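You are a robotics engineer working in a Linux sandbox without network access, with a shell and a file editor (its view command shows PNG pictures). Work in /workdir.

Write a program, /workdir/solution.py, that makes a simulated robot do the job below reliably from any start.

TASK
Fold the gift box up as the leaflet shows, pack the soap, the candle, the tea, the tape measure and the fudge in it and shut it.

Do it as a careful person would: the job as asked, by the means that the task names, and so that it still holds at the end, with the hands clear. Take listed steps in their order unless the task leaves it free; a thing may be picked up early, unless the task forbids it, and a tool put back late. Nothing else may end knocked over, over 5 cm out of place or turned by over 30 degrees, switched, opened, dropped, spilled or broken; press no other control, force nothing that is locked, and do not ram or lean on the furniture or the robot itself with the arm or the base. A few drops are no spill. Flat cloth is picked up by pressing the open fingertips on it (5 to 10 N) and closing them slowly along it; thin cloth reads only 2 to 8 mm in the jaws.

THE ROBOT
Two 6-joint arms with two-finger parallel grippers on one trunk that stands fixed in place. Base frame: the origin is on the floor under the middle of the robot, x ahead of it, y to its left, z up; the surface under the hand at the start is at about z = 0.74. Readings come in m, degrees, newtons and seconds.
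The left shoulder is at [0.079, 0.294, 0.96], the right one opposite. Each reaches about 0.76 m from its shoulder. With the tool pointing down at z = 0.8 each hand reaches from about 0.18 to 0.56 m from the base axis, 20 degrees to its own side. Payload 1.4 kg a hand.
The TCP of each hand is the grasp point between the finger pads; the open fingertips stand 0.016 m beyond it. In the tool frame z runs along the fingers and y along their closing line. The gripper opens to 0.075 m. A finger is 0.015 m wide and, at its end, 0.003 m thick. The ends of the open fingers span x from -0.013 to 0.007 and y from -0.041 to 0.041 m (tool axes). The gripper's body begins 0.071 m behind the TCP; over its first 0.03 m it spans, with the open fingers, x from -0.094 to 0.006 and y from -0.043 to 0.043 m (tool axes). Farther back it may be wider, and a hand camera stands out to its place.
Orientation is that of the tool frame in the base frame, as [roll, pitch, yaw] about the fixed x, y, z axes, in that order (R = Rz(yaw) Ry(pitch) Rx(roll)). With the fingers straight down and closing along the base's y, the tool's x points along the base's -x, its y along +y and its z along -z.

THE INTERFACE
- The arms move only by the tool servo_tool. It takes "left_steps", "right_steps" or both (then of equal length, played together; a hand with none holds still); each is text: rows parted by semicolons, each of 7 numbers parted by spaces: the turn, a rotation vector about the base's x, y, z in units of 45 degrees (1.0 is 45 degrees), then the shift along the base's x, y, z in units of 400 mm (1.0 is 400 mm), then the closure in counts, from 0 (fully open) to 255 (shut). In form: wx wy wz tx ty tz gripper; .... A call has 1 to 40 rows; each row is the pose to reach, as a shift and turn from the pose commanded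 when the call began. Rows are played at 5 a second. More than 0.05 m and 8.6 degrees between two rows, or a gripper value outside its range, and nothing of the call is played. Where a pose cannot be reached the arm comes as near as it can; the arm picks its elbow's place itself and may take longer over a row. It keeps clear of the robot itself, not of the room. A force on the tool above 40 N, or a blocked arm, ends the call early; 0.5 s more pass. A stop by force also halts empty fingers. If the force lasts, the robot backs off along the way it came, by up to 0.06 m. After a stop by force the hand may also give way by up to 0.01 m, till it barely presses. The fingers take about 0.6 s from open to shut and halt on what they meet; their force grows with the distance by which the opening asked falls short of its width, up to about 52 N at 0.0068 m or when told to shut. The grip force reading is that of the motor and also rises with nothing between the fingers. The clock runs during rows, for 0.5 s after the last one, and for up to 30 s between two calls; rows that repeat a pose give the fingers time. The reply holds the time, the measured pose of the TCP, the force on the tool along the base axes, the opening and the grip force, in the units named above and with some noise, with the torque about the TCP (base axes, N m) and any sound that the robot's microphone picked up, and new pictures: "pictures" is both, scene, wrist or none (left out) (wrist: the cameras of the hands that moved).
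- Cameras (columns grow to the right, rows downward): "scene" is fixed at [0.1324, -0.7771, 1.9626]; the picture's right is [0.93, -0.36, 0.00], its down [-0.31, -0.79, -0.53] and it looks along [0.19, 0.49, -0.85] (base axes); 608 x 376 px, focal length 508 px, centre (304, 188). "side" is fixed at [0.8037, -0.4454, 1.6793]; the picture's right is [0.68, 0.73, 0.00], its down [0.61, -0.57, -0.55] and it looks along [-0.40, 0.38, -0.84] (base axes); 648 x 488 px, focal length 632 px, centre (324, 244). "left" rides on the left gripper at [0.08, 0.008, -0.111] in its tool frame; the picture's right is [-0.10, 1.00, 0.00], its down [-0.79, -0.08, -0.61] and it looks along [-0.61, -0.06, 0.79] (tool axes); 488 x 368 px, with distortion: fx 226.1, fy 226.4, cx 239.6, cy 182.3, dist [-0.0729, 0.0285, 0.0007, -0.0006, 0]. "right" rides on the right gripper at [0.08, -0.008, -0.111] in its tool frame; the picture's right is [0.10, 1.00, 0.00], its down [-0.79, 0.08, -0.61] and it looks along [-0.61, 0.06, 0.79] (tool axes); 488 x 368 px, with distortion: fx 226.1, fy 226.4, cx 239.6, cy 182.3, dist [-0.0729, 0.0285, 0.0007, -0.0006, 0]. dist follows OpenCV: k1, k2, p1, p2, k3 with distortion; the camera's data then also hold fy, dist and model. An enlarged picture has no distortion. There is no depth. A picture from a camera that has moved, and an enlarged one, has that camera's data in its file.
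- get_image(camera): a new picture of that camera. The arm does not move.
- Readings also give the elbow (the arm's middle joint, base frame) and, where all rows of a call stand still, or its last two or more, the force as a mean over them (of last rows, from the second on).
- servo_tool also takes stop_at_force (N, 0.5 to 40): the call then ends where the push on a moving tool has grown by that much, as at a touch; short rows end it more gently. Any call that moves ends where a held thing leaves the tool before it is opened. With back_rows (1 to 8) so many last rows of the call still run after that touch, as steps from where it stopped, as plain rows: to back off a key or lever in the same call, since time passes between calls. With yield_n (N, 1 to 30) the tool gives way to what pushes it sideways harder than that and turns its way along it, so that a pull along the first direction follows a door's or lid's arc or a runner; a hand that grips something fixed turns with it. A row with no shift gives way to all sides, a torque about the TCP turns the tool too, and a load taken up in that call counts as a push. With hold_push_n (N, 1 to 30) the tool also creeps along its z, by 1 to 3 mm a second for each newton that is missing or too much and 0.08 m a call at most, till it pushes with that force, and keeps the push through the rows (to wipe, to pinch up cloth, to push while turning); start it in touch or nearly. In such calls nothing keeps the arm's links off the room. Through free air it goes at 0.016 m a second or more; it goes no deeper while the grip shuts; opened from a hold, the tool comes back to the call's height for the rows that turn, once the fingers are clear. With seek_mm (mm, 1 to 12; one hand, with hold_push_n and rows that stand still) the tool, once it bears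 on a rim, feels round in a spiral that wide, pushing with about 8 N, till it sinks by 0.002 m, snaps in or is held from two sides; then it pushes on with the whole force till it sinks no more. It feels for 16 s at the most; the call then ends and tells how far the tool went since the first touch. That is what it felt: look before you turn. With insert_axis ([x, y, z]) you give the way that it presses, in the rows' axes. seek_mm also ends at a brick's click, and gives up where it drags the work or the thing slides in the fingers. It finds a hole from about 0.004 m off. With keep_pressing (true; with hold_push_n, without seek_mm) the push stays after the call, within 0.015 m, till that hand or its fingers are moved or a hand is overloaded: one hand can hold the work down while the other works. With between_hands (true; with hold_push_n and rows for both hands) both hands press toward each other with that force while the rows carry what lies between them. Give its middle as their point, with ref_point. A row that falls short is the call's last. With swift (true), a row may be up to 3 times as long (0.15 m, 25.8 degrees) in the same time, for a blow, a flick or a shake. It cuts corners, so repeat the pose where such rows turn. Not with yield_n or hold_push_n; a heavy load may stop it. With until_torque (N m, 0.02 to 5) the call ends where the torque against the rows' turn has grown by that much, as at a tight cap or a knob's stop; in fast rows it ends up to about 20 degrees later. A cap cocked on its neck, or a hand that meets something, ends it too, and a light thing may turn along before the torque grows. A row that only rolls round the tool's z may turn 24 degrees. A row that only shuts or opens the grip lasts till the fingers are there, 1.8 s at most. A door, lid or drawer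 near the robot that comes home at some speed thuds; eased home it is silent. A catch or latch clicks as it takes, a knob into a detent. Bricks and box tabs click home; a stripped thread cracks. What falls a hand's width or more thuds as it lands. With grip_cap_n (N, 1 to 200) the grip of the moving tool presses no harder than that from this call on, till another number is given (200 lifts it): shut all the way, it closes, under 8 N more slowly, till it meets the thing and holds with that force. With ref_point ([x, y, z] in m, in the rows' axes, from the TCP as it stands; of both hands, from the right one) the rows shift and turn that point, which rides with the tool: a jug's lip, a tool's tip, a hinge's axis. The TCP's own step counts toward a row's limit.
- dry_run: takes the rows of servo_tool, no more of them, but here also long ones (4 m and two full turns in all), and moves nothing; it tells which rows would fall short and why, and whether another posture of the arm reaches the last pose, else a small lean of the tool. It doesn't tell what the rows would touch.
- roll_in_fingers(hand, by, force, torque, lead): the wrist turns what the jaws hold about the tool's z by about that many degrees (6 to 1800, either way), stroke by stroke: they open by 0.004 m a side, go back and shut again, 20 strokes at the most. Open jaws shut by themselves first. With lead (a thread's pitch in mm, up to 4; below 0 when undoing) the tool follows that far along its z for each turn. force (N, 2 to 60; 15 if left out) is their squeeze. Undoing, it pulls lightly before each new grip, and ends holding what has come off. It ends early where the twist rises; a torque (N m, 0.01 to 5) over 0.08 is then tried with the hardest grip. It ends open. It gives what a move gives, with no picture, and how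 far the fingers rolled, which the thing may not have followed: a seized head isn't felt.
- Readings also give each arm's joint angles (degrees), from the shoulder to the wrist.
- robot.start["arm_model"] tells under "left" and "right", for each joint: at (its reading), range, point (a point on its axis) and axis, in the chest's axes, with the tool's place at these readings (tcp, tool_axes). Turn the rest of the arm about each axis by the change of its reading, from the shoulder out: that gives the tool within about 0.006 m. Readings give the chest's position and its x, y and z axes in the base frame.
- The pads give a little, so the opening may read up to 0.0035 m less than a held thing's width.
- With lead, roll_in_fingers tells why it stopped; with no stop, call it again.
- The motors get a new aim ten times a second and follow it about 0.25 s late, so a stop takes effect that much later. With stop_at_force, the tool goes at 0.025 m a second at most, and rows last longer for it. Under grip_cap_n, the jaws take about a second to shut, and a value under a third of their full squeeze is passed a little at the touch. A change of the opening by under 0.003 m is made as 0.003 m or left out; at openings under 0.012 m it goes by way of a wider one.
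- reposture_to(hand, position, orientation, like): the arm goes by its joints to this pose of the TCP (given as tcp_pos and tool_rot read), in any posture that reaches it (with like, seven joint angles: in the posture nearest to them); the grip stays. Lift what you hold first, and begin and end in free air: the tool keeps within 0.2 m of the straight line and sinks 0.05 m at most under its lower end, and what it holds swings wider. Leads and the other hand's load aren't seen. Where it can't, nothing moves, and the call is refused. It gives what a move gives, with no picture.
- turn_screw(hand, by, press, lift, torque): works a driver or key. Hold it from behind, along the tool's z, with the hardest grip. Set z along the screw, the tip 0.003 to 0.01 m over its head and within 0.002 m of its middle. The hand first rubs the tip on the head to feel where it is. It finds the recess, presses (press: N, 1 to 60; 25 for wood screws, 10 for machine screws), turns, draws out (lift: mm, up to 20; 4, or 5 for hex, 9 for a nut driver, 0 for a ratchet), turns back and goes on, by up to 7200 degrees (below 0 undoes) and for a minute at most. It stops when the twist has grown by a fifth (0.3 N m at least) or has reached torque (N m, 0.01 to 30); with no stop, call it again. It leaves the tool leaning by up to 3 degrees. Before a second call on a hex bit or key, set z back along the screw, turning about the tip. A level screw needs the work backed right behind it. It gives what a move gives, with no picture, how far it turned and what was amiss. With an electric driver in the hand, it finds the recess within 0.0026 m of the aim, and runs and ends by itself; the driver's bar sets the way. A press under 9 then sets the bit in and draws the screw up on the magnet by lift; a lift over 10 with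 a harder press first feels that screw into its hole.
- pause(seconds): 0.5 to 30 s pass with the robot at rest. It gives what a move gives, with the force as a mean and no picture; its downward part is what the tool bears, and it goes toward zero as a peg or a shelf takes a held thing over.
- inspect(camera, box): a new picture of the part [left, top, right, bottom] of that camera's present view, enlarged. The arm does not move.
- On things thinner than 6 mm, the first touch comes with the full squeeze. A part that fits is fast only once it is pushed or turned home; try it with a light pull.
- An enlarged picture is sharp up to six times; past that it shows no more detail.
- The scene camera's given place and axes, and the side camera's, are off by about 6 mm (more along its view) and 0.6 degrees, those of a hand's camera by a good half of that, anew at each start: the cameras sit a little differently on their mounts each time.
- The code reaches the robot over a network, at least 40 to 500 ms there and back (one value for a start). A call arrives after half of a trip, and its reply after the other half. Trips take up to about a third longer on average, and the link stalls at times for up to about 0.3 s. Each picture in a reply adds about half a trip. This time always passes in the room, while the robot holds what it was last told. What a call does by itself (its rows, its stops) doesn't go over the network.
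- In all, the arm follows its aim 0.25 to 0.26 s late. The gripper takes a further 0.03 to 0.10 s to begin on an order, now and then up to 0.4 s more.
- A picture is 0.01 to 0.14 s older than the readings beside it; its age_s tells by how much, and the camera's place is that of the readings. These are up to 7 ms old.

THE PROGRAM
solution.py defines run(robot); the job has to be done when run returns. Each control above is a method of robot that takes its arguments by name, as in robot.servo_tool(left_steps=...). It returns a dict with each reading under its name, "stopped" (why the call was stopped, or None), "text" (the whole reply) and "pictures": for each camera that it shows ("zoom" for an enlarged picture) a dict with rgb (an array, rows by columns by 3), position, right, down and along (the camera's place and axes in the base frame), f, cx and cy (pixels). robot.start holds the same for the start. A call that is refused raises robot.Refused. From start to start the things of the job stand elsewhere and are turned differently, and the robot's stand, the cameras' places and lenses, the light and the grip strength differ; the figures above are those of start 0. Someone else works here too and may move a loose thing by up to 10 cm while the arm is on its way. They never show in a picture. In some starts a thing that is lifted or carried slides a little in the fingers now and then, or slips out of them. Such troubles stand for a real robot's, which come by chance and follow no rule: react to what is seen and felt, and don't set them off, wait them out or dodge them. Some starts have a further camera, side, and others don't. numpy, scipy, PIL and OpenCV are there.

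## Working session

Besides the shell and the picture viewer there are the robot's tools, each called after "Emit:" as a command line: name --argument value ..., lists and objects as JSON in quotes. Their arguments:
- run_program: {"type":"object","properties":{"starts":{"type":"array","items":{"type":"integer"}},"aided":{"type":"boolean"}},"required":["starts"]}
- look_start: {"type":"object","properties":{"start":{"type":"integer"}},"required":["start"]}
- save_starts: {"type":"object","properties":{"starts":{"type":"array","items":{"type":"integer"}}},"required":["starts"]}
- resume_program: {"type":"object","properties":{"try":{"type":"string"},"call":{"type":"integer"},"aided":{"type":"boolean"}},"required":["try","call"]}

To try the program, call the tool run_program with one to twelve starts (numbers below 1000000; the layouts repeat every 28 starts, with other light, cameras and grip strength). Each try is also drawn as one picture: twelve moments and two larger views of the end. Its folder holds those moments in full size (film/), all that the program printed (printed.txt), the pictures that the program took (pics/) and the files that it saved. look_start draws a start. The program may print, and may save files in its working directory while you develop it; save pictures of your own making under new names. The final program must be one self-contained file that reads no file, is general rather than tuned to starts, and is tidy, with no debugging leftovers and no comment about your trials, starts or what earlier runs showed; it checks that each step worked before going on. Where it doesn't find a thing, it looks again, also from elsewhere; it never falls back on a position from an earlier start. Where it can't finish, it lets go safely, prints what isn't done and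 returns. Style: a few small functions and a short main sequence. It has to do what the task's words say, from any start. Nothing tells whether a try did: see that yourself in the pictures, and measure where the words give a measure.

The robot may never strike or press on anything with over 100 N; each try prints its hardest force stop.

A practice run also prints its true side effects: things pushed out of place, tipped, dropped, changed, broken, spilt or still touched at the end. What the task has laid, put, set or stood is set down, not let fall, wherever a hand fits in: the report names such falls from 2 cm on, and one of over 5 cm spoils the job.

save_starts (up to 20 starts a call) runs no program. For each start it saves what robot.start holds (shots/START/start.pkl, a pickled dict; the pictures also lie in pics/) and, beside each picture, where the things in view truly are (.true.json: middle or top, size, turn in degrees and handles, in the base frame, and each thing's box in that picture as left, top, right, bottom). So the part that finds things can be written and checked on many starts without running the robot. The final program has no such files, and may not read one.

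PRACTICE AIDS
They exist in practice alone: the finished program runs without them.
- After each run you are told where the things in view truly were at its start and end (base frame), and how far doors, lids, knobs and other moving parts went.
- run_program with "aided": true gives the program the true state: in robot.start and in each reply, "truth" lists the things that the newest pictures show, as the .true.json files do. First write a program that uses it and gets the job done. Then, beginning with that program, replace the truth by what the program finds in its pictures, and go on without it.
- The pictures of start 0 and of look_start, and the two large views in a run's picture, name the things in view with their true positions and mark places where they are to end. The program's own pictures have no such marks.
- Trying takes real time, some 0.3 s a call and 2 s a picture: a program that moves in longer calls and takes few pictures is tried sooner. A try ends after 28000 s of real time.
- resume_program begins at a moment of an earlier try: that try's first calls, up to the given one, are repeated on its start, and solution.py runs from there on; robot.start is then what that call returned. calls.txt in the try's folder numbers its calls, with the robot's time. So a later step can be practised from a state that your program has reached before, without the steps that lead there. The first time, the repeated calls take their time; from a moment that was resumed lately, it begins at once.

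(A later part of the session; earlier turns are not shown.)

```bash
cd /workdir; cat dev/fold.py dev/job.py dev/dbg.py; cat tmp/e_all.py; cat mk.py
```

```text
# ---------------------------------------------------------------- folding a panel up between the fingers

BEND = {'RS': 162, 'LS': 162, 'IW': 45, 'RLW': 167, 'LLW': 167, 'LF': 184}
STANDS = {'RS': 85, 'LS': 85, 'IW': 4.5, 'RLW': 87, 'LLW': 87, 'LF': 94}


def unit(degrees):
    return np.array([0, np.cos(np.radians(degrees)), np.sin(np.radians(degrees))])


def tilt(job, name):
    return job.angles[name] + job.angles['WT'] * (name == 'IW')


def tilted(name, angle):
    """The angles of the creases that bend when a panel is tilted so far; the inner wall has two."""
    return {'WT': angle / 2, 'IW': angle / 2} if name == 'IW' else {name: angle}


class Straddle:
    """The hand astride a crease, closing across it. Points are in the crease's frame, with y outward and z up."""

    def __init__(self, job, name, along, flip, slant):
        self.name = name
        self.crease = folded({**job.angles, **tilted(name, 0)})[next(iter(tilted(name, 0)))] @ shift(along)
        self.turn = spin('z', 90 - 90 * flip) @ spin('y', -slant)

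    def edge(self, angle):
        """The lower corner of the panel's free edge."""
        return (self.name == 'IW') * WIDTH['WT'] * unit(angle / 2) + WIDTH[self.name] * unit(angle) + CARD / 2 * unit(angle - 90)

    def jaws(self, B, inner, lean, opening, *forces):
        """Pose, opening and push, given the inner fingertip's place and the lean toward the inside."""
        H = B @ self.crease
        T = H @ pose(inner + opening / 2 * unit(lean) + (0, 0, .003 * max(0, unit(lean)[2]))) @ spin('x', 180 + lean) @ self.turn
        return T, opening, FREE + wrench(T, *((apply(H, p), H[:3, :3] @ f) for p, f in forces))


class Stroke(Straddle):
    """One fingertip holds the card down inside a crease, while the other finger brings the panel up and over.

    The panel's edge cannot slide on the pad until it stands steeply to the closing line, so at first the
    hand rolls with it. A flat panel thus rises only a little; the next stroke gets farther round it."""

    def __init__(self, job, name, along, flip, slant, most):
        super().__init__(job, name, along, flip, slant)
        self.start, self.force = tilt(job, name), 23
        self.flat = self.edge(self.start)[2] < .0045
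        free = WIDE - self.edge(self.start)[1]
        self.most = min(most, 30 if self.flat else 90)
        self.plan(max(.012, free / 2 - .002) if self.flat else np.clip(free - .008, .012, WIDTH[name] + .008))

    def plan(self, inside):
        """The panel's angles and the hand's leans, with the inner fingertip so far inside the crease."""
        self.inner, self.steps, most, width = np.array([0, -inside, CARD / 2]), [], self.most, WIDTH[self.name]
        grip = 0 if self.flat else (self.edge(self.start) - self.inner)[2]
        for angle in np.arange(self.start, BEND[self.name] + 1.75, 3.5):
            span, over = self.edge(angle) - self.inner, .8 * width * unit(angle) + CARD / 2 * unit(angle - 90) - self.inner
            rolling = np.degrees(np.arctan2(span[2], span[1]) - np.arcsin(min(1, grip / norm(span))))
            if (rolling > most + 1 and angle - most < 58) or (angle - 90 > most and (inside * unit(most)[2] < .019 or inside < width * unit(180 - angle)[1] + .005)):
                break
            lean = min(most, max(rolling, angle - 85))
            self.steps.append((angle, lean if angle < 130 else min(lean, np.degrees(np.arctan2(over[2], over[1])))))

    def touch(self, angle, lean):
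        """Where the outer finger meets the panel."""
        beyond = (self.edge(angle) - self.inner) @ unit(lean + 90) / (unit(angle) @ unit(lean + 90))
        return self.edge(angle) - unit(angle) * (beyond if angle - 90 > lean else 0)

    def row(self, B, angle, lean, opening=None, part=1):
        outer, bend = self.touch(angle, lean), min(1, (angle - self.start) / 12)
        lift = CREASE / norm(outer) * bend * unit(angle + 90)
        return self.jaws(B, self.inner, lean, opening or (outer - self.inner) @ unit(lean), (outer, lift), (self.inner, (0, -4 * bend, -part * self.force) - lift))


def strokes(job, name):
    ways, card = [], rim(job.angles, .01, without=[name, 'IW', 'WT'])
    span = {'RS': .045, 'LS': .045, 'IW': 0}.get(name, .03)
    for along, flip, slant, most in itertools.product({-span, 0, span}, (1, -1), (-24, -12, 0, 12, 24), (38, 30)):
        stroke = Stroke(job, name, along, flip, slant, most)
        steepest = max(stroke.steps, key=lambda step: step[::-1])
        first, last = (stroke.row(np.eye(4), *step, WIDE)[0] for step in (stroke.steps[0], steepest))
        keys = np.array([first, stroke.row(np.eye(4), *steepest)[0], shift(z=.06) @ first, last @ shift(z=-.04)])
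        gap = min(clear_of_box(T, width, card) for T, width in zip(keys, (WIDE, .03, WIDE, WIDE)))
        if gap > 0:
            cost = abs(along) * 30 + (slant / 12) ** 2 + (38 - most) * .5 + 500 * max(0, .006 - gap)
            rests = apply(stroke.crease, [stroke.inner, stroke.edge(0) * stroke.flat])
            ways += [Way(hand, keys, .07, cost, rests, [21, 15], stroke=stroke) for hand in SIDE]
    return ways


def close_on_edge(job, hand, stroke):
    """Come down astride the crease and close on the panel's edge. A low panel stops the jaws, which tells where the inner finger stands."""
    first, low = stroke.steps[0], stroke.start < 27
    T, _, push = stroke.row(job.box, first[0], -1 * stroke.flat, WIDE)
    travel(job, hand, shift(z=.07) @ T, WIDE, height=.06)
    job.move(hand, shift(z=.009) @ T, step=.012)
    job.settle(hand)
    job.plant(hand, T, push)
    note(job, 'pressed %s inside %.0f to %.0f lean %.0f' % (stroke.name, -1000 * stroke.inner[1], *stroke.steps[-1]))
    stroke.force -= np.clip(job.force(hand)[2] - 26, 0, 5)
    span, push = stroke.row(job.box, *first)[1], push * stroke.force / 23
    rows = [(T, width, push) if stroke.flat else stroke.row(job.box, *first, width) for width in np.linspace(WIDE, span, 5)]
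    rows += [(rows[-1][0], span - (.014 if low else .006), rows[-1][2])] * (5 if low else 2)
    job.play(hand, rows, grip_cap_n=18 if stroke.flat else 14 if stroke.steps[-1][0] < 135 else 20)
    note(job, 'closed')
    if job.opening(hand) < span - .011:
        raise Trouble('the finger missed the edge')
    if low and not stroke.flat:
        stroke.plan(max(.01, job.opening(hand) + .001 - span - stroke.inner[1]))


def make_stroke(job, hand, stroke):
    rest(job, OTHER[hand])
    close_on_edge(job, hand, stroke)
    rows, tight = [stroke.row(job.box, *step) for step in stroke.steps], .014 if stroke.flat else .003
    job.angles.update(tilted(stroke.name, .6 * (stroke.steps[-1][0] - (24 if stroke.name == 'IW' else 12))))
    job.play(hand, [(T, width - tight, push) for T, width, push in rows[1:] + rows[-1:] * 4])
    note(job, 'top')
    steepest = max(stroke.steps, key=lambda step: step[::-1])
    opening = np.r_[np.arange(stroke.row(job.box, *steepest)[1], WIDE, .004), WIDE]
    job.play(hand, rows[:stroke.steps.index(steepest):-2] + [stroke.row(job.box, *steepest, width, .87) for width in opening])
    back_off(job, hand, WIDE, .04)


def fold_panel(job, name):
    for _ in range(18):
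        if tilt(job, name) > STANDS[name]:
            return
        way, = arrange(job, lambda: [strokes(job, name)], lambda: [strokes(imagined(job, **{name: 45}), name)] * (name != 'IW'))
        with attempt(job, way.hand, [name]):
            make_stroke(job, way.hand, way.stroke)
    raise Trouble('the %s does not stay up' % name)


def fold_up(job, *names):
    """Fold these panels up, the handiest first."""
    names = list(names)
    while names:
        names.sort(key=lambda name: best(job, strokes(job, name))[1])
        fold_panel(job, names.pop())


class Job(Rig):
    """The robot, and what it knows of the table and all that is on it."""

    def __init__(self, robot):
        super().__init__(robot)
        self.sight, self.gains = Sight(robot.start), {}
        eye = np.subtract(robot.start['pictures']['scene']['position'], (0, 0, .74))
        self.aside = {hand: out_of_sight(arm, eye) for hand, arm in self.arms.items()}
        self.angles = dict.fromkeys(PANELS, 0.)
        self.things, self.mishaps = {}, 0


import pickle, base64, time
np.set_printoptions(precision=4, suppress=True, linewidth=170)
_LOG = open('out.txt', 'w')
_N = [0]
def log(*a):
    print(*a, file=_LOG, flush=True)
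def box_pose(truth):
    b = {t['name']: t for t in truth}
    if 'gift box' not in b: return None
    c, yaw = np.array(b['gift box']['centre']), b['gift box']['yaw']
    if 'gift box lid' in b and 'centre' in b['gift box lid']:
        d = np.array(b['gift box lid']['centre']) - c
        y2 = np.degrees(np.arctan2(d[1], d[0])) - 90
        if norm(d[:2]) > .2 and abs(wrap(y2 - yaw)) < .8: yaw = y2
    return planar(*c[:2], yaw)
def short(n):
    return ''.join(w[0] for w in n.split()).upper() if n not in ('lid',) else 'LID'
def true_angles(r):
    return {short(t['name'][9:]): round(t['now'], 1) for t in r.get('truth', []) if 'now' in t}
def cal8(g):
    x = np.array([0.01322, 0.00102, -0.00486, 0.0014, -0.02191, 0.00088, -0.01167, 0.00363, 0.00643, 0.0281, 0.00969, -0.00982, -0.00143, -0.00138, -0.01006, -0.0001, 0.00406, 0.00419, -0.01617, 0.00846, 0.00167, 0.05641, 0.02362, 0.02681, -0.0016, -0.00121, 0.00245, -0.00284, 0.00526, 0.0042])
    for h, k in (('left', 6), ('right', 18)):
        a = g.arms[h]
        a.stand = pose((0, 0, .22)) @ twist(x[:6]) @ pose((0, 0, -.96)); a.offset = x[k:k + 6]; a.goal = a.tip()
I_ = lambda v: ','.join('%.0f' % x for x in v)
_A = {}
def changed(g):
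    new = {k: v for k, v in true_angles(g.now).items() if abs(v - _A.get(k, 0)) > .7}
    _A.update(new)
    return ' '.join('%s=%.1f' % kv for kv in sorted(new.items()))
def note(g, tag=''):
    B = g.box
    log('[%d %.0fs]' % (_N[0], g.now['time_s']), tag, changed(g),
        *['| %s %s d %s F %s w %.1f f %.0f' % (h[0], I_((inv(B) @ a.tip())[:3, 3] * 1000), I_(B[:3, :3].T @ (a.tip() - a.goal)[:3, 3] * 1000), I_(B[:3, :3].T @ g.now[h + '_wrist_force']),
          g.now[h + '_grip_width'] * 1000, g.now[h + '_grasp_force']) for h, a in g.arms.items() if a.goal[2, 3] < .1])
_SH = []
def closeup(g, h, w=60, c=(240, 160)):
    z = g.robot.inspect(camera=h, box=[c[0] - w, c[1] - w * 3 // 4, c[0] + w, c[1] + w * 3 // 4])
    add_shot(z['pictures']['zoom']['rgb'][::-1, ::-1])
def fixed_view(g, cam='side', at=(0, 0, .02), w=70):
    if not hasattr(g, '_fv'):
        try: g._fv = cam, g.robot.get_image(camera=cam)['pictures'][cam]
        except g.robot.Refused: g._fv = 'scene', g.robot.get_image(camera='scene')['pictures']['scene']
    cam, p = g._fv
    X = np.array([p['right'], p['down'], p['along']]) @ (apply(g.box, at) + (0, 0, .74) - p['position'])
    c = (p['cx'] + p['f'] * X[0] / X[2], p['cy'] + p['f'] * X[1] / X[2])
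    z = g.robot.inspect(camera=cam, box=[int(v) for v in (c[0] - w, c[1] - w * 3 // 4, c[0] + w, c[1] + w * 3 // 4)])
    add_shot(z['pictures']['zoom']['rgb']); g.now = dict(g.now, truth=z.get('truth', []) + g.robot.get_image(camera='scene').get('truth', [])); return z
def add_shot(im, n=4):
    im = cv2.resize(np.ascontiguousarray(im), (400, 300), interpolation=cv2.INTER_AREA)
    im = (255 * (im / 255.) ** .7).astype(np.uint8).copy()
    cv2.putText(im, str(len(_SH)), (4, 16), 0, .6, (255, 255, 0), 2)
    _SH.append(im); S = _SH + [0 * im] * (-len(_SH) % n)
    cv2.imwrite('sheet.png', np.vstack([np.hstack(S[i:i + n]) for i in range(0, len(S), n)])[..., ::-1])
class Counted:
    def __init__(self, robot):
        self.robot, self.start, self.Refused = robot, robot.start, robot.Refused
    def __getattr__(self, name):
        def call(**k):
            _N[0] += 1
            r = self.last = getattr(self.robot, name)(**k)
            for l in r.get('text', '').split('\n'):
                if not l.startswith(('time_s', 'left_', 'right_', 'chest', 'left joints', 'right joints', 'truth', 'stops so far')) and l.strip() and name in ('servo_tool', 'pause'): log('  NOTE', _N[0], l.replace('the force on the tool passed its limit', 'LIMIT').replace('(the readings are from after the stop); the commanded pose is now the measured one', '')[:160], *[r[h + '_wrist_force'] for h in SIDE if r['stopped']])
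            return r
        return call
def checkpoint(g, name, say=1):
    d = {k: v for k, v in g.__dict__.items() if k not in ('robot', 'now', 'arms', 'pics', 'sight', 'scene')}
    d['_sight'] = g.sight.__dict__; d['_scene'] = {k: getattr(g.scene, k) for k in ('camera', 'q', 'given', 'lens', 'dist', 'size')} if hasattr(g, 'scene') else None
    pickle.dump((_N[0], d, {h: a.__dict__ for h, a in g.arms.items()}), open('cp_%s.pkl' % name, 'wb'))
    if say: log('CHECKPOINT', name, _N[0])
def restore(g, blob):
    _N[0], d, arms = pickle.loads(base64.b64decode(blob))
    g.sight.__dict__.update(d.pop('_sight')); g.scene = View.__new__(View); g.scene.__dict__.update(d.pop('_scene')); g.__dict__.update({'mishaps': 0, 'aside': {h: s * np.radians(60) for h, s in SIDE.items()}, **d})
    g.angles = {k: float(v) for k, v in g.angles.items()}
    for h, a in arms.items(): g.arms[h].__dict__.update(a if 'way' in a else dict(a, way=np.sign(a['lead']), lead=np.sign(a['lead'])))
def stages(robot, steps):
    r = Counted(robot)
    if RESUME and 'left_joint angles' not in r.start: r.start = r.pause(seconds=.5); extra = 1
    else: extra = 0
    if not RESUME: g = Job(r)
    else:
        g = Job.__new__(Job); Rig.__init__(g, r); g.sight = Sight.__new__(Sight)
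        done, blob = RESUME[min(RESUME, key=lambda t: abs(t + .7 * extra - r.start['time_s']))]
        restore(g, blob); _N[0] += extra; steps = steps[[n for n, _ in steps].index(done) + 1:]
    try:
        for name, step in steps:
            step(g); checkpoint(g, name)
    except Trouble as e:
        log('TROUBLE', e)
    except Exception:
        import traceback; log(traceback.format_exc())
_V = []
def keep_view(job, view, shot):
    r = job.robot.last; _V.append(r.get('truth', []))
    d = dict(n=_N[0], camera=view.camera, shot={k: v for k, v in shot.items() if k != 'rgb'}, png=cv2.imencode('.png', shot['rgb'])[1], gains=job.gains[view.camera], q=view.q, truth=r.get('truth'),
             x=job.sight.x.copy(), P=job.sight.P.copy(), angles=dict(job.angles), box=getattr(job, 'box', None), mounts=job.sight.mounts,
             read={h: joints(h, job.now) for h in SIDE}, rawq={h: a.q for h, a in job.arms.items()}, way={h: a.way for h, a in job.arms.items()}, time=job.now['time_s'], tag=_TAG[0], things=dict(job.things), D=getattr(job, 'D', None))
    with open('views.pkl', 'ab') as f: pickle.dump(d, f)
_TAG = [None]
FALLBACK = True
_look_at_box, _look_for, _survey = look_at_box, look_for, survey
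def survey(job):
    _survey(job)
    t = box_pose(_V[-1])
    if t is not None: job.D = job.box @ inv(t)
    log('time', job.now['time_s'], 'edge %.3f' % job.edge, I_(np.array(job.ends) * 1000), 'box', I_(job.box[:2, 3] * 1000), '%.0f' % heading(job.box))
def look_at_box(job, hand, turned=(), slid=.008):
    _TAG[0] = (hand, list(turned), slid); before = job.box; t0 = time.process_time()
    _look_at_box(job, hand, turned, slid); _TAG[0] = None
    truth = _V[-2] + _V[-1]; t = box_pose(truth); M = inv(before) @ job.box
    s = '[%d %.0fs %.1f] look moved %s fits %d/%d%s' % (_N[0], job.now['time_s'], time.process_time() - t0, I_(np.r_[M[:2, 3] * 1000, heading(M)]), *job.sight.counts.sum(1), '' if job.seen else ' UNSURE')
    A = true_angles({'truth': truth})
    if t is None or not hasattr(job, 'D'):
        s += ' ' + ' '.join('%s=%.0f' % (n, job.angles[n]) for n in NAMES if n in turned or abs(job.angles[n] - _A.get(n, 0)) > 3); _A.update(job.angles)
    else:
        E = inv(job.D @ t) @ job.box; s += ' err %s,%.1f' % (I_(E[:2, 3] * 1000), heading(E))
        if norm(E[:2, 3]) > .007 or abs(heading(E)) > 2.5:
            s += ' BOXWRONG'
            if FALLBACK: job.box = job.D @ t
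        if 'IW' in A and 'WT' in A: A['IW'] = A['WT'] = (A['IW'] + A['WT']) / 2
        for n, a in A.items():
            e = job.angles[n] - a; bad = abs(e) > (3 if n in ('IW', 'WT') else 6)
            if n != 'WT' and (n in turned or abs(e) > 3 or abs(a - _A.get(n, 0)) > 2): s += ' %s=%.1f(%+.1f)%s' % (n, a, e, '!' * int(bad)); _A[n] = a
            if bad and FALLBACK: job.angles[n] = float(a)
    log(s); checkpoint(job, str(_N[0]), 0)
def look_for(job, name, hand):
    _TAG[0] = name; before = job.things[name]
    seen = _look_for(job, name, hand); _TAG[0] = None
    t = [t for t in _V[-1] if t['name'] == name]; M = inv(before) @ job.things[name]
    s = '[%d %.0fs] %s moved %s' % (_N[0], job.now['time_s'], name, I_(np.r_[M[:2, 3] * 1000, heading(M)]))
    if t and hasattr(job, 'D'):
        E = inv(job.D @ planar(*t[0]['centre'][:2], t[0]['yaw'])) @ job.things[name]; s += ' err %s z %.0f' % (I_(np.r_[E[:2, 3] * 1000, wrap(heading(E), THINGS[name].alike)]), t[0]['centre'][2] * 1000)
    log(s)
    return seen
ALL = [('survey', survey), ('clear', clear_table), ('sides', lambda j: fold_up(j, 'LS', 'RS')), ('ears', fold_ears), ('front', lock_front), ('wings', lambda j: fold_up(j, 'LF', 'LLW', 'RLW')), ('pack', pack_all), ('shut', shut_lid)]


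def run(robot):
    stages(robot, ALL)
"""mk.py [RUN:CALL_OR_STAGE[:STAGE_DONE] ...]"""
import sys, glob, base64, pickle, re
parts = open('/workdir/parts.txt').read().split()
src = ''.join(open('/workdir/' + p).read() for p in parts)
res = {}
for a in sys.argv[1:]:
    a = a.split(':')
    f = glob.glob('/workdir/runs/%s*/cp_%s.pkl' % (a[0], a[1]))[0]
    b = open(f, 'rb').read(); n = pickle.loads(b)[0]
    t = [float(l.split()[1]) for l in open(f.rsplit('/', 1)[0] + '/calls.txt') if l.split()[0] == str(n)][0]
    res[t] = (a[-1], base64.b64encode(b).decode())
    print('resume', f.split('/')[3], 'call', n, 't', t)
open('/workdir/solution.py', 'w').write(src + '\nRESUME = %r\n' % (res,))
```

```bash
cd /workdir; cat dev/plan.py dev/tray.py
```

```text
# ---------------------------------------------------------------- what is in the way

BODY = np.array([[[-.2, 0, .79], [.179, .435, .885]], [[-.2, .235, .8], [.122, .365, 1.06]], [[-.2, 0, .8], [.125, .06, 2]]])
SAFE = .085
TUCKED = np.radians([0, -10, 10, -20, 0, 0])


def hand_blocks(width):
    """The hand behind its fingertips, as blocks in their frame: slices of the wedge-shaped fingers, the body, the motor and the camera."""
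    d, half = np.linspace(.021, .086, 6), max(.043, width / 2 + .033)
    wedge = np.stack([vec(-.003 - .9 * d, -width / 2 - .002 - .36 * d, -d), vec(.006, width / 2 + .002 + .36 * d, .013 - d)], 1)
    return np.r_[wedge, [[(-.095, -half, -.116), (.006, half, -.086)], [(-.076, -.031, -.215), (-.014, .031, -.116)], [(.06, -.024, -.155), (.108, .024, -.115)]]]


def hand_points(width):
    return np.array([corner for block in hand_blocks(width)[[1, 3, 6, 7, 8]] for corner in itertools.product(*block.T)])


def outside(P, block):
    return norm(np.maximum(np.maximum(block[0] - P, P - block[1]), 0))


def arm_points(arm, q, width, as_read=False):
    """Balls that stand for the fingertips, the hand and the arm up to its elbow: centres and radii."""
    F = frames(arm.hand, q) if as_read else [arm.stand @ T for T in frames(arm.hand, q + arm.offset)]
    hand = apply(F[5] @ FLANGE @ TIP, np.vstack([[(0, width / 2, -.01), (0, -width / 2, -.01)], hand_points(width)]))
    links = [apply(F[4], [(0, 0, 0), (.05, 0, 0), (0, 0, .074)]), apply(F[2], [(.18, 0, .06), (.1, 0, .06), (0, 0, 0)])]
    return np.concatenate([hand] + links, -2), np.r_[np.zeros(hand.shape[-2]), .04, .038, .05, .045, .045, .05]


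def off_leaflet(job, P):
    u, v, z = np.moveaxis(apply(inv(job.leaflet), P), -1, 0)
    return np.maximum(abs(u) - .22, .3 * z - v)


def off_things(job, P):
    """How far points lie from the things on the table, where they are low enough to meet them."""
    gap = np.ones(P.shape[:-1])
    for name, T in job.things.items():
        gap = np.minimum(gap, norm(P[..., :2] - T[:2, 3]) - THINGS[name].radius)
    return np.where(P[..., 2] < .026, gap, 1)


def off_body(arm, q):
    """How far the arm keeps from the robot's board, shoulders and pole."""
    P, r = arm_points(arm, q, WIDE, True)
    P[..., 1] = abs(P[..., 1])
    return np.min([(outside(P, block) - r).min(-1) for block in BODY], 0)


def room(job, hand, q, width):
    """How far the arm keeps from the robot and the leaflet; below 0 too where it meets the table or a thing."""
    P, r = arm_points(job.arms[hand], q, width)
    gap = (off_leaflet(job, P) - .015 - r).min(-1)
    near = (P[..., 0] - r).min(-1) < BODY[0, 1, 0] + .06
    gap[near] = np.minimum(gap[near], off_body(job.arms[hand], q[near]))
    gap[gap <= 0] = -1
    return np.where(((P[..., 2] - r)[..., 2:].min(-1) < .002) | (off_things(job, P[..., 2:-6, :]).min(-1) < 0), -1, gap)


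def between_arms(job, q):
    (A, ra), (B, rb) = (arm_points(job.arms[hand], q[hand], job.arms[hand].width) for hand in SIDE)
    return (norm(A[..., :, None, :] - B[..., None, :, :]) - ra[:, None] - rb).min((-1, -2))


def ease(job, hand, T, width=.03, force=0):
    """How freely the arm takes these poses and presses down there: the degrees left to its joints, or 2 mm of room for each."""
    q = job.arms[hand].solve(T)
    score = leeway(q)
    able = score > 0
    score[able] = np.minimum(score[able], room(job, hand, q[able], width) / .002 + 4)
    if force:
        give, strain = giving(hand, q[able], down(force))
        score[able] = np.min([score[able], leeway(q[able] + give) + 2, 60 * (1.1 - strain), off_body(job.arms[hand], q[able] + give) / .001], 0)
    return score


def clear_of_box(T, width, points):
    P = apply(inv(T), points)
    return min(outside(P, block).min() for block in hand_blocks(width))


def travel(job, hand, T, width=None, height=SAFE):
    """Go by the joints to a pose in free air, high over the table on the way and tucked in if need be."""
    arm = job.arms[hand]
    start, end = arm.solve(arm.goal), arm.solve(T)
    width = arm.width if width is None else width
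    routes = []
    for via in ([], [np.r_[(start[0] + end[0]) / 2, TUCKED[1:]]], [np.r_[start[0], TUCKED[1:]], np.r_[end[0], TUCKED[1:]]]):
        stops = [start] + via + [end]
        Q = np.vstack([start] + [np.linspace(a, b, 2 + int(abs(b - a).max() / .1))[1:] for a, b in zip(stops, stops[1:])])
        for _ in range(12):
            P, r = arm_points(arm, Q, WIDE)
            Q[(P[..., 2] - r).min(-1) < height, 1] -= .025
        other = job.arms[OTHER[hand]]
        over_table = np.minimum(job.ends[1] - P[..., 1] - r, P[..., 1] - r - job.ends[0]).min(-1) + .04
        gap = np.min([room(job, hand, Q, WIDE), between_arms(job, {hand: Q, other.hand: other.q}) - .02, over_table], 0)
        routes.append((min(gap.min(), gap[0], gap[-1], .03) - min(gap[0], gap[-1], .03) - .002 * len(via), Q))
    Q = max(routes, key=lambda route: route[0])[1]
    arm.trim = FREE
    job.play(hand, [(P, width, FREE) for P in arm.place(Q)] + [(T, width, FREE)])


def out_of_sight(arm, eye):
    """The swing to its side at which the tucked arm hides the least of the table from a camera."""
    swings = SIDE[arm.hand] * np.radians(np.arange(60, 121, 15))
    P, r = arm_points(arm, vec(swings, *TUCKED[1:]), WIDE)
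    rays = vec(*np.meshgrid(np.linspace(.25, .6, 8), np.linspace(-.3, .3, 13)), 0).reshape(-1, 1, 1, 3) - eye
    hidden = (norm(np.cross(rays, P - eye)) / norm(rays) < r + .02).any(-1).mean(0)
    return swings[np.argmin(hidden + .1 * abs(swings))]


def rest(job, hand):
    arm = job.arms[hand]
    if arm.push.any():
        back_off(job, hand)
    T = arm.place(np.r_[job.aside[hand], TUCKED[1:]])
    if apart(T, arm.goal)[0] > .01:
        travel(job, hand, T)


def back_off(job, hand, width=None, by=0.):
    """Let off any push, open the jaws so far, draw them back and lift them over the box."""
    arm = job.arms[hand]
    width = arm.width if width is None else np.clip(job.opening(hand) + .015, width, WIDE)
    easing = [(arm.goal, arm.width, arm.push * part) for part in (.6, .3, 0)] + [(arm.goal, width, FREE)]
    out = arm.goal @ shift(z=-by)
    above = shift(z=max(0, .07 - out[2, 3] + width / 2 * abs(out[2, 1]))) @ out
    job.play(hand, easing + job.line(hand, out, above, step=.015, width=width), grip_cap_n=200)


def lift_hands(job):
    for hand, arm in job.arms.items():
        if arm.goal[2, 3] < .065:
            back_off(job, hand, 0)


@contextlib.contextmanager
def attempt(job, hand, turned=(), slid=.008):
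    """Try a move on the box. If the robot is stopped in it, lift the hands clear. Then see what it did, and count it if it did nothing."""
    before, done = dict(job.angles), not turned
    try:
        yield
    except Trouble as trouble:
        log('trying again:', str(trouble)[:60])
        done = False
        lift_hands(job)
    look_at_box(job, hand, {name: before[name] for name in turned}, slid)
    job.mishaps = 0 if done or any(job.angles[name] > before[name] + 2 for name in turned) else job.mishaps + 1


def upright(hand, p, yaw=None, lean=0., most=35, steady=False):
    """Fingers down on points p, leaning back toward the shoulder as far as the reach asks for; if steady, alike along a track."""
    d = p[..., :2] - SHOULDER[hand][:2]
    way = np.degrees(np.arctan2(d[..., 1], d[..., 0]))
    lean = np.clip((norm(d) - .43 + .5 * p[..., 2]) * 250, lean, most)
    lean = lean.max(0) if steady else lean
    return pose(p) @ spin('z', way) @ spin('y', -lean) @ spin('z', 0 if yaw is None else yaw - way) @ DOWN


# ---------------------------------------------------------------- where to have the box for a step


class Way:
    """One way to do a step: a hand, its key poses for any box poses, and the box's points that need the table under them."""

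    def __init__(self, hand, poses, width=.03, cost=0., rests=(BALANCE,), forces=(), **how):
        self.hand, self.width, self.cost, self.rests, self.forces = hand, width, cost, rests, forces
        self.poses = poses if callable(poses) else lambda B: B[..., None, :, :] @ poses
        self.__dict__.update(how)

    def score(self, job, B):
        able = np.flatnonzero(apply(B, self.rests)[..., 0].min(-1) > job.edge + .025)
        T = self.poses(B[able])
        for k in range(T.shape[1]):
            reached = leeway(job.arms[self.hand].solve(T[:, k])) > 0
            able, T = able[reached], T[reached]
        score = np.full(len(B), -99.)
        if len(able):
            eases = [ease(job, self.hand, P, self.width, force) for P, force in itertools.zip_longest(np.moveaxis(T, 1, 0), self.forces)]
            score[able] = np.where(np.min(eases, 0) > 0, np.min(eases, 0).clip(max=20) - self.cost, -99)
        return score


def imagined(job, **angles):
    """The job as it will be when these creases are folded."""
    job = copy.copy(job)
    job.angles = {**job.angles, **angles}
    return job


def best(job, ways):
    if not ways:
        raise Trouble('no way to do the next step')
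    scores = [way.score(job, job.box[None])[0] for way in ways]
    return ways[np.argmax(scores + RANDOM.uniform(0, 2 * job.mishaps, len(ways)) * np.greater(scores, 2))], max(scores)


def on_the_way(A, B, n=8, part=1):
    """Box poses from A to each of B, turning about the box's balance point."""
    t = np.linspace(0, part, n + 1)
    a, b = apply(A, BALANCE), apply(B, BALANCE)[..., None, :]
    p = a + t[:, None] * (b - a)
    return planar(p[..., 0], p[..., 1], heading(A) + t * wrap(heading(B) - heading(A))[..., None]) @ shift(y=-BALANCE[1])


def lies_well(job, B):
    P = apply(B, rim(job.angles, .06))
    return ((apply(B, BALANCE)[..., 0] > job.edge + .045) & (off_leaflet(job, P).min(-1) > .03)
            & (off_things(job, P * (1, 1, 0)).min(-1) > .015) & (P[..., 0].min(-1) > .08) & (P[..., 1].min(-1) > job.ends[0]) & (P[..., 1].max(-1) < job.ends[1]))


def in_both_hands_reach(job, B):
    base, lid = apply(B, (0, 0, 0)), apply(B, (0, .227, 0))
    return (norm((base - SHOULDER[job.front])[..., :2]) < .61) & (norm((lid - SHOULDER[OTHER[job.front]])[..., :2]) < .63) & (lid[..., 0] > job.edge + .01)


def find_spot(job, steps):
    """The box pose near the present one that suits all these steps best, as do the poses round it, and how well."""
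    x, y, turn = np.meshgrid(job.edge + np.arange(.04, .33, .018), np.arange(-.3, .31, .025), job.square + np.arange(-80, 81, 8))
    B = planar(x.ravel(), y.ravel(), turn.ravel()) @ shift(y=-BALANCE[1])
    grips = wall_grips(job)
    score = np.where(True if grips else in_both_hands_reach(job, B), np.full(len(B), 12.), -99)
    score[score > 0] -= 99 * ~lies_well(job, B[score > 0])
    for ways in steps + [grips] * bool(grips):
        top = np.full(len(B), -99.)
        for way in sorted(ways, key=lambda way: way.cost):
            left = (score > 0) & (top < np.minimum(score, 20 - way.cost))
            top[left] = np.maximum(top[left], way.score(job, B[left]))
        score = np.minimum(score, top)
    around = minimum_filter(score.clip(-3).reshape(x.shape), footprint=generate_binary_structure(3, 1)).ravel()
    score = np.where(score > 0, (score + around) / 2, -99)
    far = norm(apply(B, BALANCE) - apply(job.box, BALANCE)) + abs(wrap(heading(B) - heading(job.box))) * .003
    top = np.argsort(20 * far - score)[:200]
    k = top[np.argmax((score - 20 * far)[top] - 50 * ~lies_well(job, on_the_way(job.box, B[top])[:, 3:]).all(-1))]
    return B[k], score[k]


# ---------------------------------------------------------------- ears and front wall: one hand works, one holds the box down


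WALL = -.088
BEND.update(RFE=161, LFE=161, RBE=164, LBE=164)
STANDS.update(RFE=84, LFE=84, RBE=86, LBE=86)


def pins(hand, places):
    def way(x, y):
        poses = lambda B: upright(hand, apply(B, [(x, y, CARD), (x, y, .07)]), None, 4, 14)
        return Way(hand, poses, .06, abs(x) * 40, [(x, y, 0)], [14])
    return [way(x, y) for x, y in places]


def pin(job, ways, work, poses, force):
    """Hold the box down with open fingertips, as far from the working hand as need be."""
    q = job.arms[work].solve(poses)

    def worth(way):
        T = way.poses(job.box)[0]
        gap = min(between_arms(job, {work: q, way.hand: job.arms[way.hand].solve(T)}).min(),
                  clear_of_box(T, way.width, apply(poses, hand_points(.05)).reshape(-1, 3)), clear_of_box(poses, .05, apply(T, hand_points(way.width))))
        return min(way.score(job, job.box[None])[0], 12) - 400 * max(0, .05 - gap) - 30 * norm(T[:2, 3] - poses[0, :2, 3]), gap
    way = max(ways, key=worth)
    T, above = way.poses(job.box)
    note(job, 'pin at %s: %s' % (way.rests, np.round(worth(way), 3)))
    travel(job, way.hand, above, way.width)
    job.move(way.hand, shift(z=.01) @ T, step=.02)
    job.press(way.hand, T, down(force))


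def ear_hold(job, name, flip, angles):
    """Poses that hold an ear by its faces from above, its side wall upright."""
    side = PANELS[name][0]
    E = np.array([folded({**job.angles, side: 90, name: angle})[name] for angle in angles])
    return planar(*apply(E, (0, .044, 0))[:, :2].T, np.degrees(np.arctan2(flip * E[:, 1, 1], flip * E[:, 0, 1]))) @ shift(z=.025) @ DOWN


def ear_steps(job, name):
    hand = job.front if name[1] == 'F' else OTHER[job.front]
    ways = []
    for flip in (1, -1) if job.angles[name] < 60 else (1,):
        T = ear_hold(job, name, flip, np.r_[np.linspace(job.angles[name], BEND[name], 4), 90])
        ways.append(Way(hand, np.r_[T, shift(z=.045) @ T[[0, -1]]], .03, 1.5 * (1 - flip), flip=flip))
    places = itertools.product((-.03, 0, .03), (.06, .116, .17, .21) if name[1] == 'F' else (-.045,) if job.angles['FW'] > 10 else (-.06, -.116, -.17))
    return [ways, pins(OTHER[hand], places)]


def turn_ear(job, name, way):
    hand = way.hand
    T = ear_hold(job, name, way.flip, np.r_[np.arange(job.angles[name], BEND[name], 6), [BEND[name]] * 10, np.linspace(BEND[name], 96, 10)])
    T = job.box @ T
    if not job.arms[OTHER[hand]].push.any():
        rest(job, hand)
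        pin(job, ear_steps(job, name)[1], hand, T, 14)
    top = apply(job.box @ folded(job.angles)[name], (0, .044, 0))
    top = 2 * top - apply(job.box @ folded({**job.angles, PANELS[name][0]: 90})[name], (0, .044, 0))
    over = pose((*top[:2], .025), T[0, :3, :3])
    travel(job, hand, shift(z=.05) @ over, .065)
    job.move(hand, over, step=.015)
    job.play(hand, [(between(over, T[0], t), .065 * (1 - t), FREE) for t in (.2, .4, .6, .8, 1, 1, 1, 1, 1, 1)], grip_cap_n=20)
    note(job, 'holds %s flip %d' % (name, way.flip))
    job.play(hand, [(P, 0, FREE) for P in T[:-10]]); note(job, 'top')
    job.play(hand, [(P, 0, FREE) for P in T[-10:]])
    job.angles[name] = 88
    back_off(job, hand, .035)


def fold_ear(job, name, then=None):
    for _ in range(4):
        if job.angles[name] > STANDS[name]:
            return
        way = arrange(job, lambda: ear_steps(job, name), lambda: ear_steps(job, then) if then else [])[0]
        with attempt(job, way.hand, [name]):
            turn_ear(job, name, way)
    raise Trouble('the ear %s does not stay in' % name)


def fold_ears(job):
    for first, second in (('RFE', 'LFE'), ('RBE', 'LBE')):
        fold_ear(job, first, second)
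        fold_ear(job, second)
        for hand in SIDE:
            rest(job, hand)


# Front wall's angle, fold, place on the inner wall, hand's lean, gap to the front wall, push of the inner finger and of the outer one.
ROLL = [(90, 22, .03, -20, .03, 8, 0), (90, 45, .028, -20, .03, 9, 0), (89, 65, .028, -20, .03, 9, 0), (84, 82, .028, -20, .028, 9.5, -1),
        (82, 98, .028, -19, .02, 10, -1), (82, 112, .029, -16, .007, 10, 0), (83, 126, .031, -12, 0, 10, 3), (84, 140, .033, -8, 0, 9, 6),
        (86, 150, .033, -5, 0, 9, 9), (87, 160, .033, -5, 0, 9, 10)]
SEAT = [(.018, 0, 0), (.016, .0085, 8), (.012, .0085, 14), (.008, .0085, 20)]


def begun(job):
    return job.angles['FW'] > 30 or tilt(job, 'IW') > 45


class Front(Straddle):
    """The hand across the front wall, which rises together with the inner wall as one long flap."""

    REACH = WIDTH['FW'] + WIDTH['WT'] + WIDTH['IW']

    def __init__(self, job, flip, slant):
        super().__init__(job, 'FW', 0, flip, slant)
        self.wall, self.fold = (job.angles['FW'], min(tilt(job, 'IW'), 130)) if begun(job) else (45, 11)

    def by_outer(self, B, outer, lean, opening, force=(0, 0, 0)):
        return self.jaws(B, outer - opening * unit(lean), lean, opening, (outer, force))

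    def lifting(self, B):
        """The outer finger slips under the flap's edge and carries it up."""
        rows = [self.by_outer(B, vec(0, self.REACH + .014, z), -35, .05) for z in (.06, .04, .025, .012, .006, .002)]
        rows += [self.by_outer(B, vec(0, self.REACH + y, 0), -35, .05, (0, -2, -3)) for y in np.arange(.014, -.009, -.0025)]
        for angle in np.arange(2, 89, 3.5):
            radius, lean, opening, thrust = (np.interp(angle, (0, 40, 88), v) for v in ((.096, .086, .084), (-35, -30, -15), (.05, .04, .03), (4, 2, 0)))
            rows.append(self.by_outer(B, radius * unit(angle), lean, opening, 3 * min(1, angle / 12) * unit(angle + 90) - thrust * unit(angle)))
        return rows + rows[-1:] * 2 + [self.by_outer(B, radius * unit(angle), -15, .03) for radius, angle in ((.09, 70), (.1, 55), (.12, 50), (.14, 50))]

    def wiping(self, B, wall, fold, along, lean, gap, press, inward):
        """The inner fingertip presses on the inner wall, so far along it, and the outer one keeps a gap from the front wall or backs it."""
        out = unit(wall - 90)
        inner = WIDTH['FW'] * unit(wall) + WIDTH['WT'] * unit(wall + min(.8 * fold, 80)) + along * unit(wall + fold) + CARD / 2 * unit(wall + fold - 90)
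        opening = (CARD / 2 + gap - inner @ out) / (unit(lean) @ out)
        return self.jaws(B, inner, lean, opening, (inner, press * unit(wall + 90 + fold)), (inner + opening * unit(lean), -inward * out))

    def rolling(self, B):
        """The wall's top bends first, till it lies on the ears, then the inner wall. A roll that has sprung open is taken up between both fingers."""
        if self.fold < 85:
            keys = [(self.wall - 24, self.fold, .032, -20, .03, 0, 0), (self.wall + 12, self.fold, .03, -20, .03, 2, 0), (90, self.fold, .03, -20, .03, 3, 0)]
            keys += [key for key in ROLL if key[1] > self.fold]
        else:
            keys = [(self.wall, self.fold - 12, .037, -35, .015, 0, 0), (self.wall, 177 - self.wall, .037, -35, .008, 3, 0),
                    (self.wall + 8, 172 - self.wall, .035, -33, 0, 4, 4), (80, 108, .03, -22, 0, 8, 4)] + ROLL[-4:]
        rows = [self.wiping(B, *key) for a, b in zip(keys, keys[1:]) for key in np.linspace(a, b, 4, endpoint=False)] + [self.wiping(B, *keys[-1])]
        return [(rows[0][0] @ shift(z=-back), *rows[0][1:]) for back in (.07, .045, .02)] + rows

    def seating(self, B, height, width, downward):
        T, _, push = self.by_outer(B, vec(0, CARD / 2, height), 0, .011, (0, -3, -downward))
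        return [(T, width, push)] * 5


def front_steps(job):
    ways = []
    for flip, slant in itertools.product((1, -1), (-15, 0, 15)):
        front = Front(job, flip, slant)
        rows = front.rolling(np.eye(4))[::-1] + ([] if begun(job) else front.lifting(np.eye(4)))
        keys = [row[0] for row in rows[::6]]
        ways.append(Way(job.front, np.array(keys), .05, abs(slant) * .2, [(0, -.085, 0), (0, -.21, 0)], [8], front=front))
    holds = []
    for yaw, slant in ((0, -15), (180, 15), (0, 0), (180, 0), (270, 0)):
        T = shift(0, .025, CARD) @ spin('y', slant) @ spin('x', -26 if slant or yaw == 270 else -16) @ spin('z', yaw) @ DOWN
        holds.append(Way(OTHER[job.front], np.array([T, shift(z=.07) @ T]), 0, 0 if slant else 3, [(0, .025, 0)], [18]))
    return [ways, holds]


def roll_front(job, way):
    hand, other = way.hand, job.arms[OTHER[way.hand]]
    lifting, rolling = way.front.lifting(job.box), way.front.rolling(job.box)
    rest(job, hand)
    pin(job, front_steps(job)[1], hand, np.array([row[0] for row in lifting + rolling]), 18)
    NN = 28
    pinned = (other.goal, other.width, other.push)
    if not begun(job):
        travel(job, hand, lifting[0][0], lifting[0][1], height=.06)
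        job.play(hand, lifting[:-6]); note(job, 'lifted')
        job.play(hand, lifting[-6:]); note(job, 'let go')
    travel(job, hand, rolling[0][0], rolling[0][1], height=.08)
    job.play(hand, rolling[:-NN], grip_cap_n=14); note(job, 'rolled')
    parts = [(rolling[k:][:4] + [rolling[k + 3]], 14) for k in range(-NN, 0, 4)]
    for k, (rows, cap) in enumerate(parts + [(way.front.seating(job.box, *how), 40) for how in SEAT]):
        if k > len(parts) and not .0065 < job.opening(hand) < .013:
            raise Trouble('the front wall is not between the fingers')
        with contextlib.suppress(Slipped):
            job.play_together({hand: rows, other.hand: [pinned] * len(rows)}, grip_cap_n=cap)
        note(job, 'rolling')
    job.angles.update(tilted('IW', 170), FW=88, RS=88, LS=88, RFE=90, LFE=90)
    back_off(job, hand, .03)
    back_off(job, other.hand)


def wall_presses(job):
    ways = []
    for hand, yaw, slant in itertools.product(SIDE, (90, 270), (-10, 0, 10)):
        T = shift(0, WALL + .001, .052) @ spin('y', slant) @ spin('z', yaw) @ DOWN
        ways.append(Way(hand, np.array([T, shift(z=.03) @ T]), 0, abs(slant) * .2, [(0, WALL, 0)], [22]))
    return ways


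def seat_front(job, way):
    T, above = way.poses(job.box)
    rest(job, OTHER[way.hand])
    travel(job, way.hand, above, 0, height=.08)
    job.move(way.hand, shift(z=.012) @ T, step=.01)
    job.settle(way.hand)
    job.press(way.hand, T, down(26)); note(job, 'seated')
    back_off(job, way.hand)


def lock_front(job):
    for _ in range(4):
        if not begun(job):
            fold_panel(job, 'IW')
        way = arrange(job, lambda: front_steps(job))[0]
        with attempt(job, way.hand, ['FW', 'IW']):
            roll_front(job, way)
        if tilt(job, 'IW') > 160:
            way, = arrange(job, lambda: [wall_presses(job)])
            with attempt(job, way.hand, ['IW']):
                seat_front(job, way)
        if tilt(job, 'IW') > 172:
            return
    raise Trouble('the inner wall does not click in')
```

```bash
cd /workdir; ls start0 start0/pics runs/085_start2 runs/086_start2; ls tmp | head -150 | tr '\n' ' '; tail -30 runs/085_start2/out.txt; tail -22 runs/086_start2/out.txt
```

```text
runs/085_start2:
calls.txt
cp_750.pkl
cp_761.pkl
cp_773.pkl
cp_779.pkl
cp_flap.pkl
cp_shut.pkl
film
film.png
out.txt
pics
printed.txt
sheet.png
solution.py
views.pkl

runs/086_start2:
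calls.txt
cp_755.pkl
cp_761.pkl
cp_shut.pkl
film
film.png
out.txt
pics
printed.txt
sheet.png
solution.py
views.pkl

start0:
pics

start0/pics:
000_left.json
000_left.png
000_right.json
000_right.png
000_scene.json
000_scene.png
000_side.json
000_side.png
a.png a.py blk.py c1.py cal.py cal2.py cal_005_start36.pkl cal_005_start8.pkl d1.py d5.py dl.py dry.py dry2.pkl dry2.py dry3.py dry4.py e.py e_all.py e_main.py e_pinch.py e_pinch2.py ed.py far.py fr.py geo.py kin0.py lay.py lay1.txt lay2.py lg.sh lib.py m.png map.py map2.py o.sh occ.py ortho.py ortho2.py out.txt p.py p1.py scenes0.png scenes1.png scenes2.png sight_old.py sim.py simall.sh smoke.py st.py sum.sh t.py t1.py t2.py t3.py t4.py t5.py t6.py v1.py v2.py v3.py veval.py vl.py vrep.py vrun.sh vset.py vshow.py [747 1794s] led FW=89.4 IW=88.9 LBE=92.6 RBE=91.4 RFE=89.6 RLW=91.0 RS=89.3 WT=90.3 | r 113,229,28 d -4,-4,-3 F -1,-1,-2 w 2.1 f 50
[750 1797s 0.8] look moved 0,-8,2 fits 346/4 err -1,2,0.1 FW=89.4(-3.6)
steps 176,180,183
[755 1810s] pressed LF inside 48 to 183 lean -6 LF=91.2 LLW=89.8 LS=89.2 | r 3,303,5 d 3,0,3 F -2,0,26 w 74.5 f 0
[756 1812s] closed LF=92.0 | r 3,291,7 d 3,-1,3 F -1,-0,20 w 46.7 f 0
[757 1819s] top LF=172.0 | r 2,271,11 d 2,-2,9 F 2,3,25 w 13.2 f 0
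[761 1827s 0.4] look moved -2,-1,-0 fits 361/14 err -3,-0,-0.1 LF=99.9(-1.0) RBE=91.4(+4.1)
CHECKPOINT flap 761
lift (0, -30) 54 sweep (180, 15)
[765 1840s] holds wall IW=90.4 LFE=89.6 | l 0,-86,27 d 0,2,-0 F 1,-1,8 w 8.9 f 36
[769 1853s] lifted LID=14.6 | l 0,-86,26 d 0,2,-1 F 2,-1,10 w 8.9 f 37
[773 1857s 0.5] look moved 0,4,-1 fits 318/8 err -2,-1,0.2
[776 1873s] swept FW=90.2 LID=21.2 | l 1,-92,26 d 0,-0,-1 F 2,-2,9 w 8.9 f 37
[780 1885s] swept 150 FW=89.4 LID=55.8 WT=89.1
[782 1885s] seen 
[783 1888s] swept 160 LID=69.8
[784 1888s] seen 
[785 1889s] swept 166 LID=77.9
[786 1889s] seen 
[787 1891s] swept 172 LID=83.6
[788 1891s] seen 
[789 1893s] swept 181 LID=91.8 | r 2,-24,51 d 2,9,-2 F 1,2,4 w 0.0 f 39
[790 1893s] seen  | r 2,-24,51 d 2,9,-2 F 1,2,4 w 0.0 f 39
[791 1894s] pressed 6  | r 2,-24,50 d 2,9,-2 F 1,3,10 w 0.0 f 38
[792 1896s] pressed 12  | r 0,-25,52 d 0,8,-0 F 2,3,16 w 0.0 f 39
[793 1897s] pressed 20  | r 2,-25,51 d 2,8,-1 F 0,2,23 w 0.0 f 39
[795 1900s] eased LID=86.5
[796 1903s] up LID=63.0
[798 1908s] end 
CHECKPOINT shut 798
lift (0, -30) 63 sweep (270, 15)
[747 1779s] holds wall FW=89.5 IW=90.4 LBE=92.6 LS=89.2 RBE=91.4 RS=89.2 WT=90.2 | l 1,-88,25 d 1,0,-2 F -0,-1,9 w 8.9 f 36
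[751 1793s] lifted LF=92.5 LID=14.1 LLW=89.8 RLW=91.0 | l 1,-88,25 d 1,0,-2 F -0,0,10 w 8.9 f 36
[755 1797s 0.4] look moved 2,1,-1 fits 302/4 err -0,-0,-0.4 FW=89.7(-3.3) LID=-1.6(+2.2) LLW=89.8(-3.6)
[758 1813s] swept FW=90.5 LF=91.6 LID=23.2 | l 2,-91,25 d 2,-2,-2 F 0,-0,11 w 8.9 f 35
[765 1824s] swept 150 FW=89.4 LID=58.8 WT=89.0
[768 1826s] swept 160 LID=70.3 | r 1,-23,94 d 1,-4,-4 F 1,1,1 w 0.0 f 35
[771 1828s] swept 166 LID=75.8 | r 2,-24,82 d 2,-3,-3 F -1,-1,7 w 0.0 f 35
[774 1830s] swept 172  | r 1,-24,81 d 1,-0,10 F 2,1,8 w 0.0 f 36
[777 1832s] swept 181  | r -4,-28,80 d -4,5,28 F 6,3,12 w 0.0 f 36
[778 1833s] pressed 6  | r -4,-29,81 d -4,5,29 F 5,3,16 w 0.0 f 36
[779 1835s] pressed 12  | r -5,-30,82 d -5,4,30 F 6,4,20 w 0.0 f 35
[780 1836s] pressed 20 IW=89.6 | r -7,-30,84 d -7,4,32 F 6,3,26 w 0.0 f 36
[783 1839s] eased WT=90.0 | r -4,-28,81 d -4,5,19 F 2,3,2 w 0.0 f 36
[784 1842s] up LID=62.3
[787 1848s] end 
CHECKPOINT shut 787
```

```bash
cd /workdir; cat runs/085_start2/printed.txt | tail -30 | cut -c1-300; grep -n "heard\|click" runs/084_start2/out.txt | head; ls runs/*/ -d | wc -l; ls -la *.png 2>/dev/null | head -30
```

```text
220:  NOTE 481 heard: click, click
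146
```

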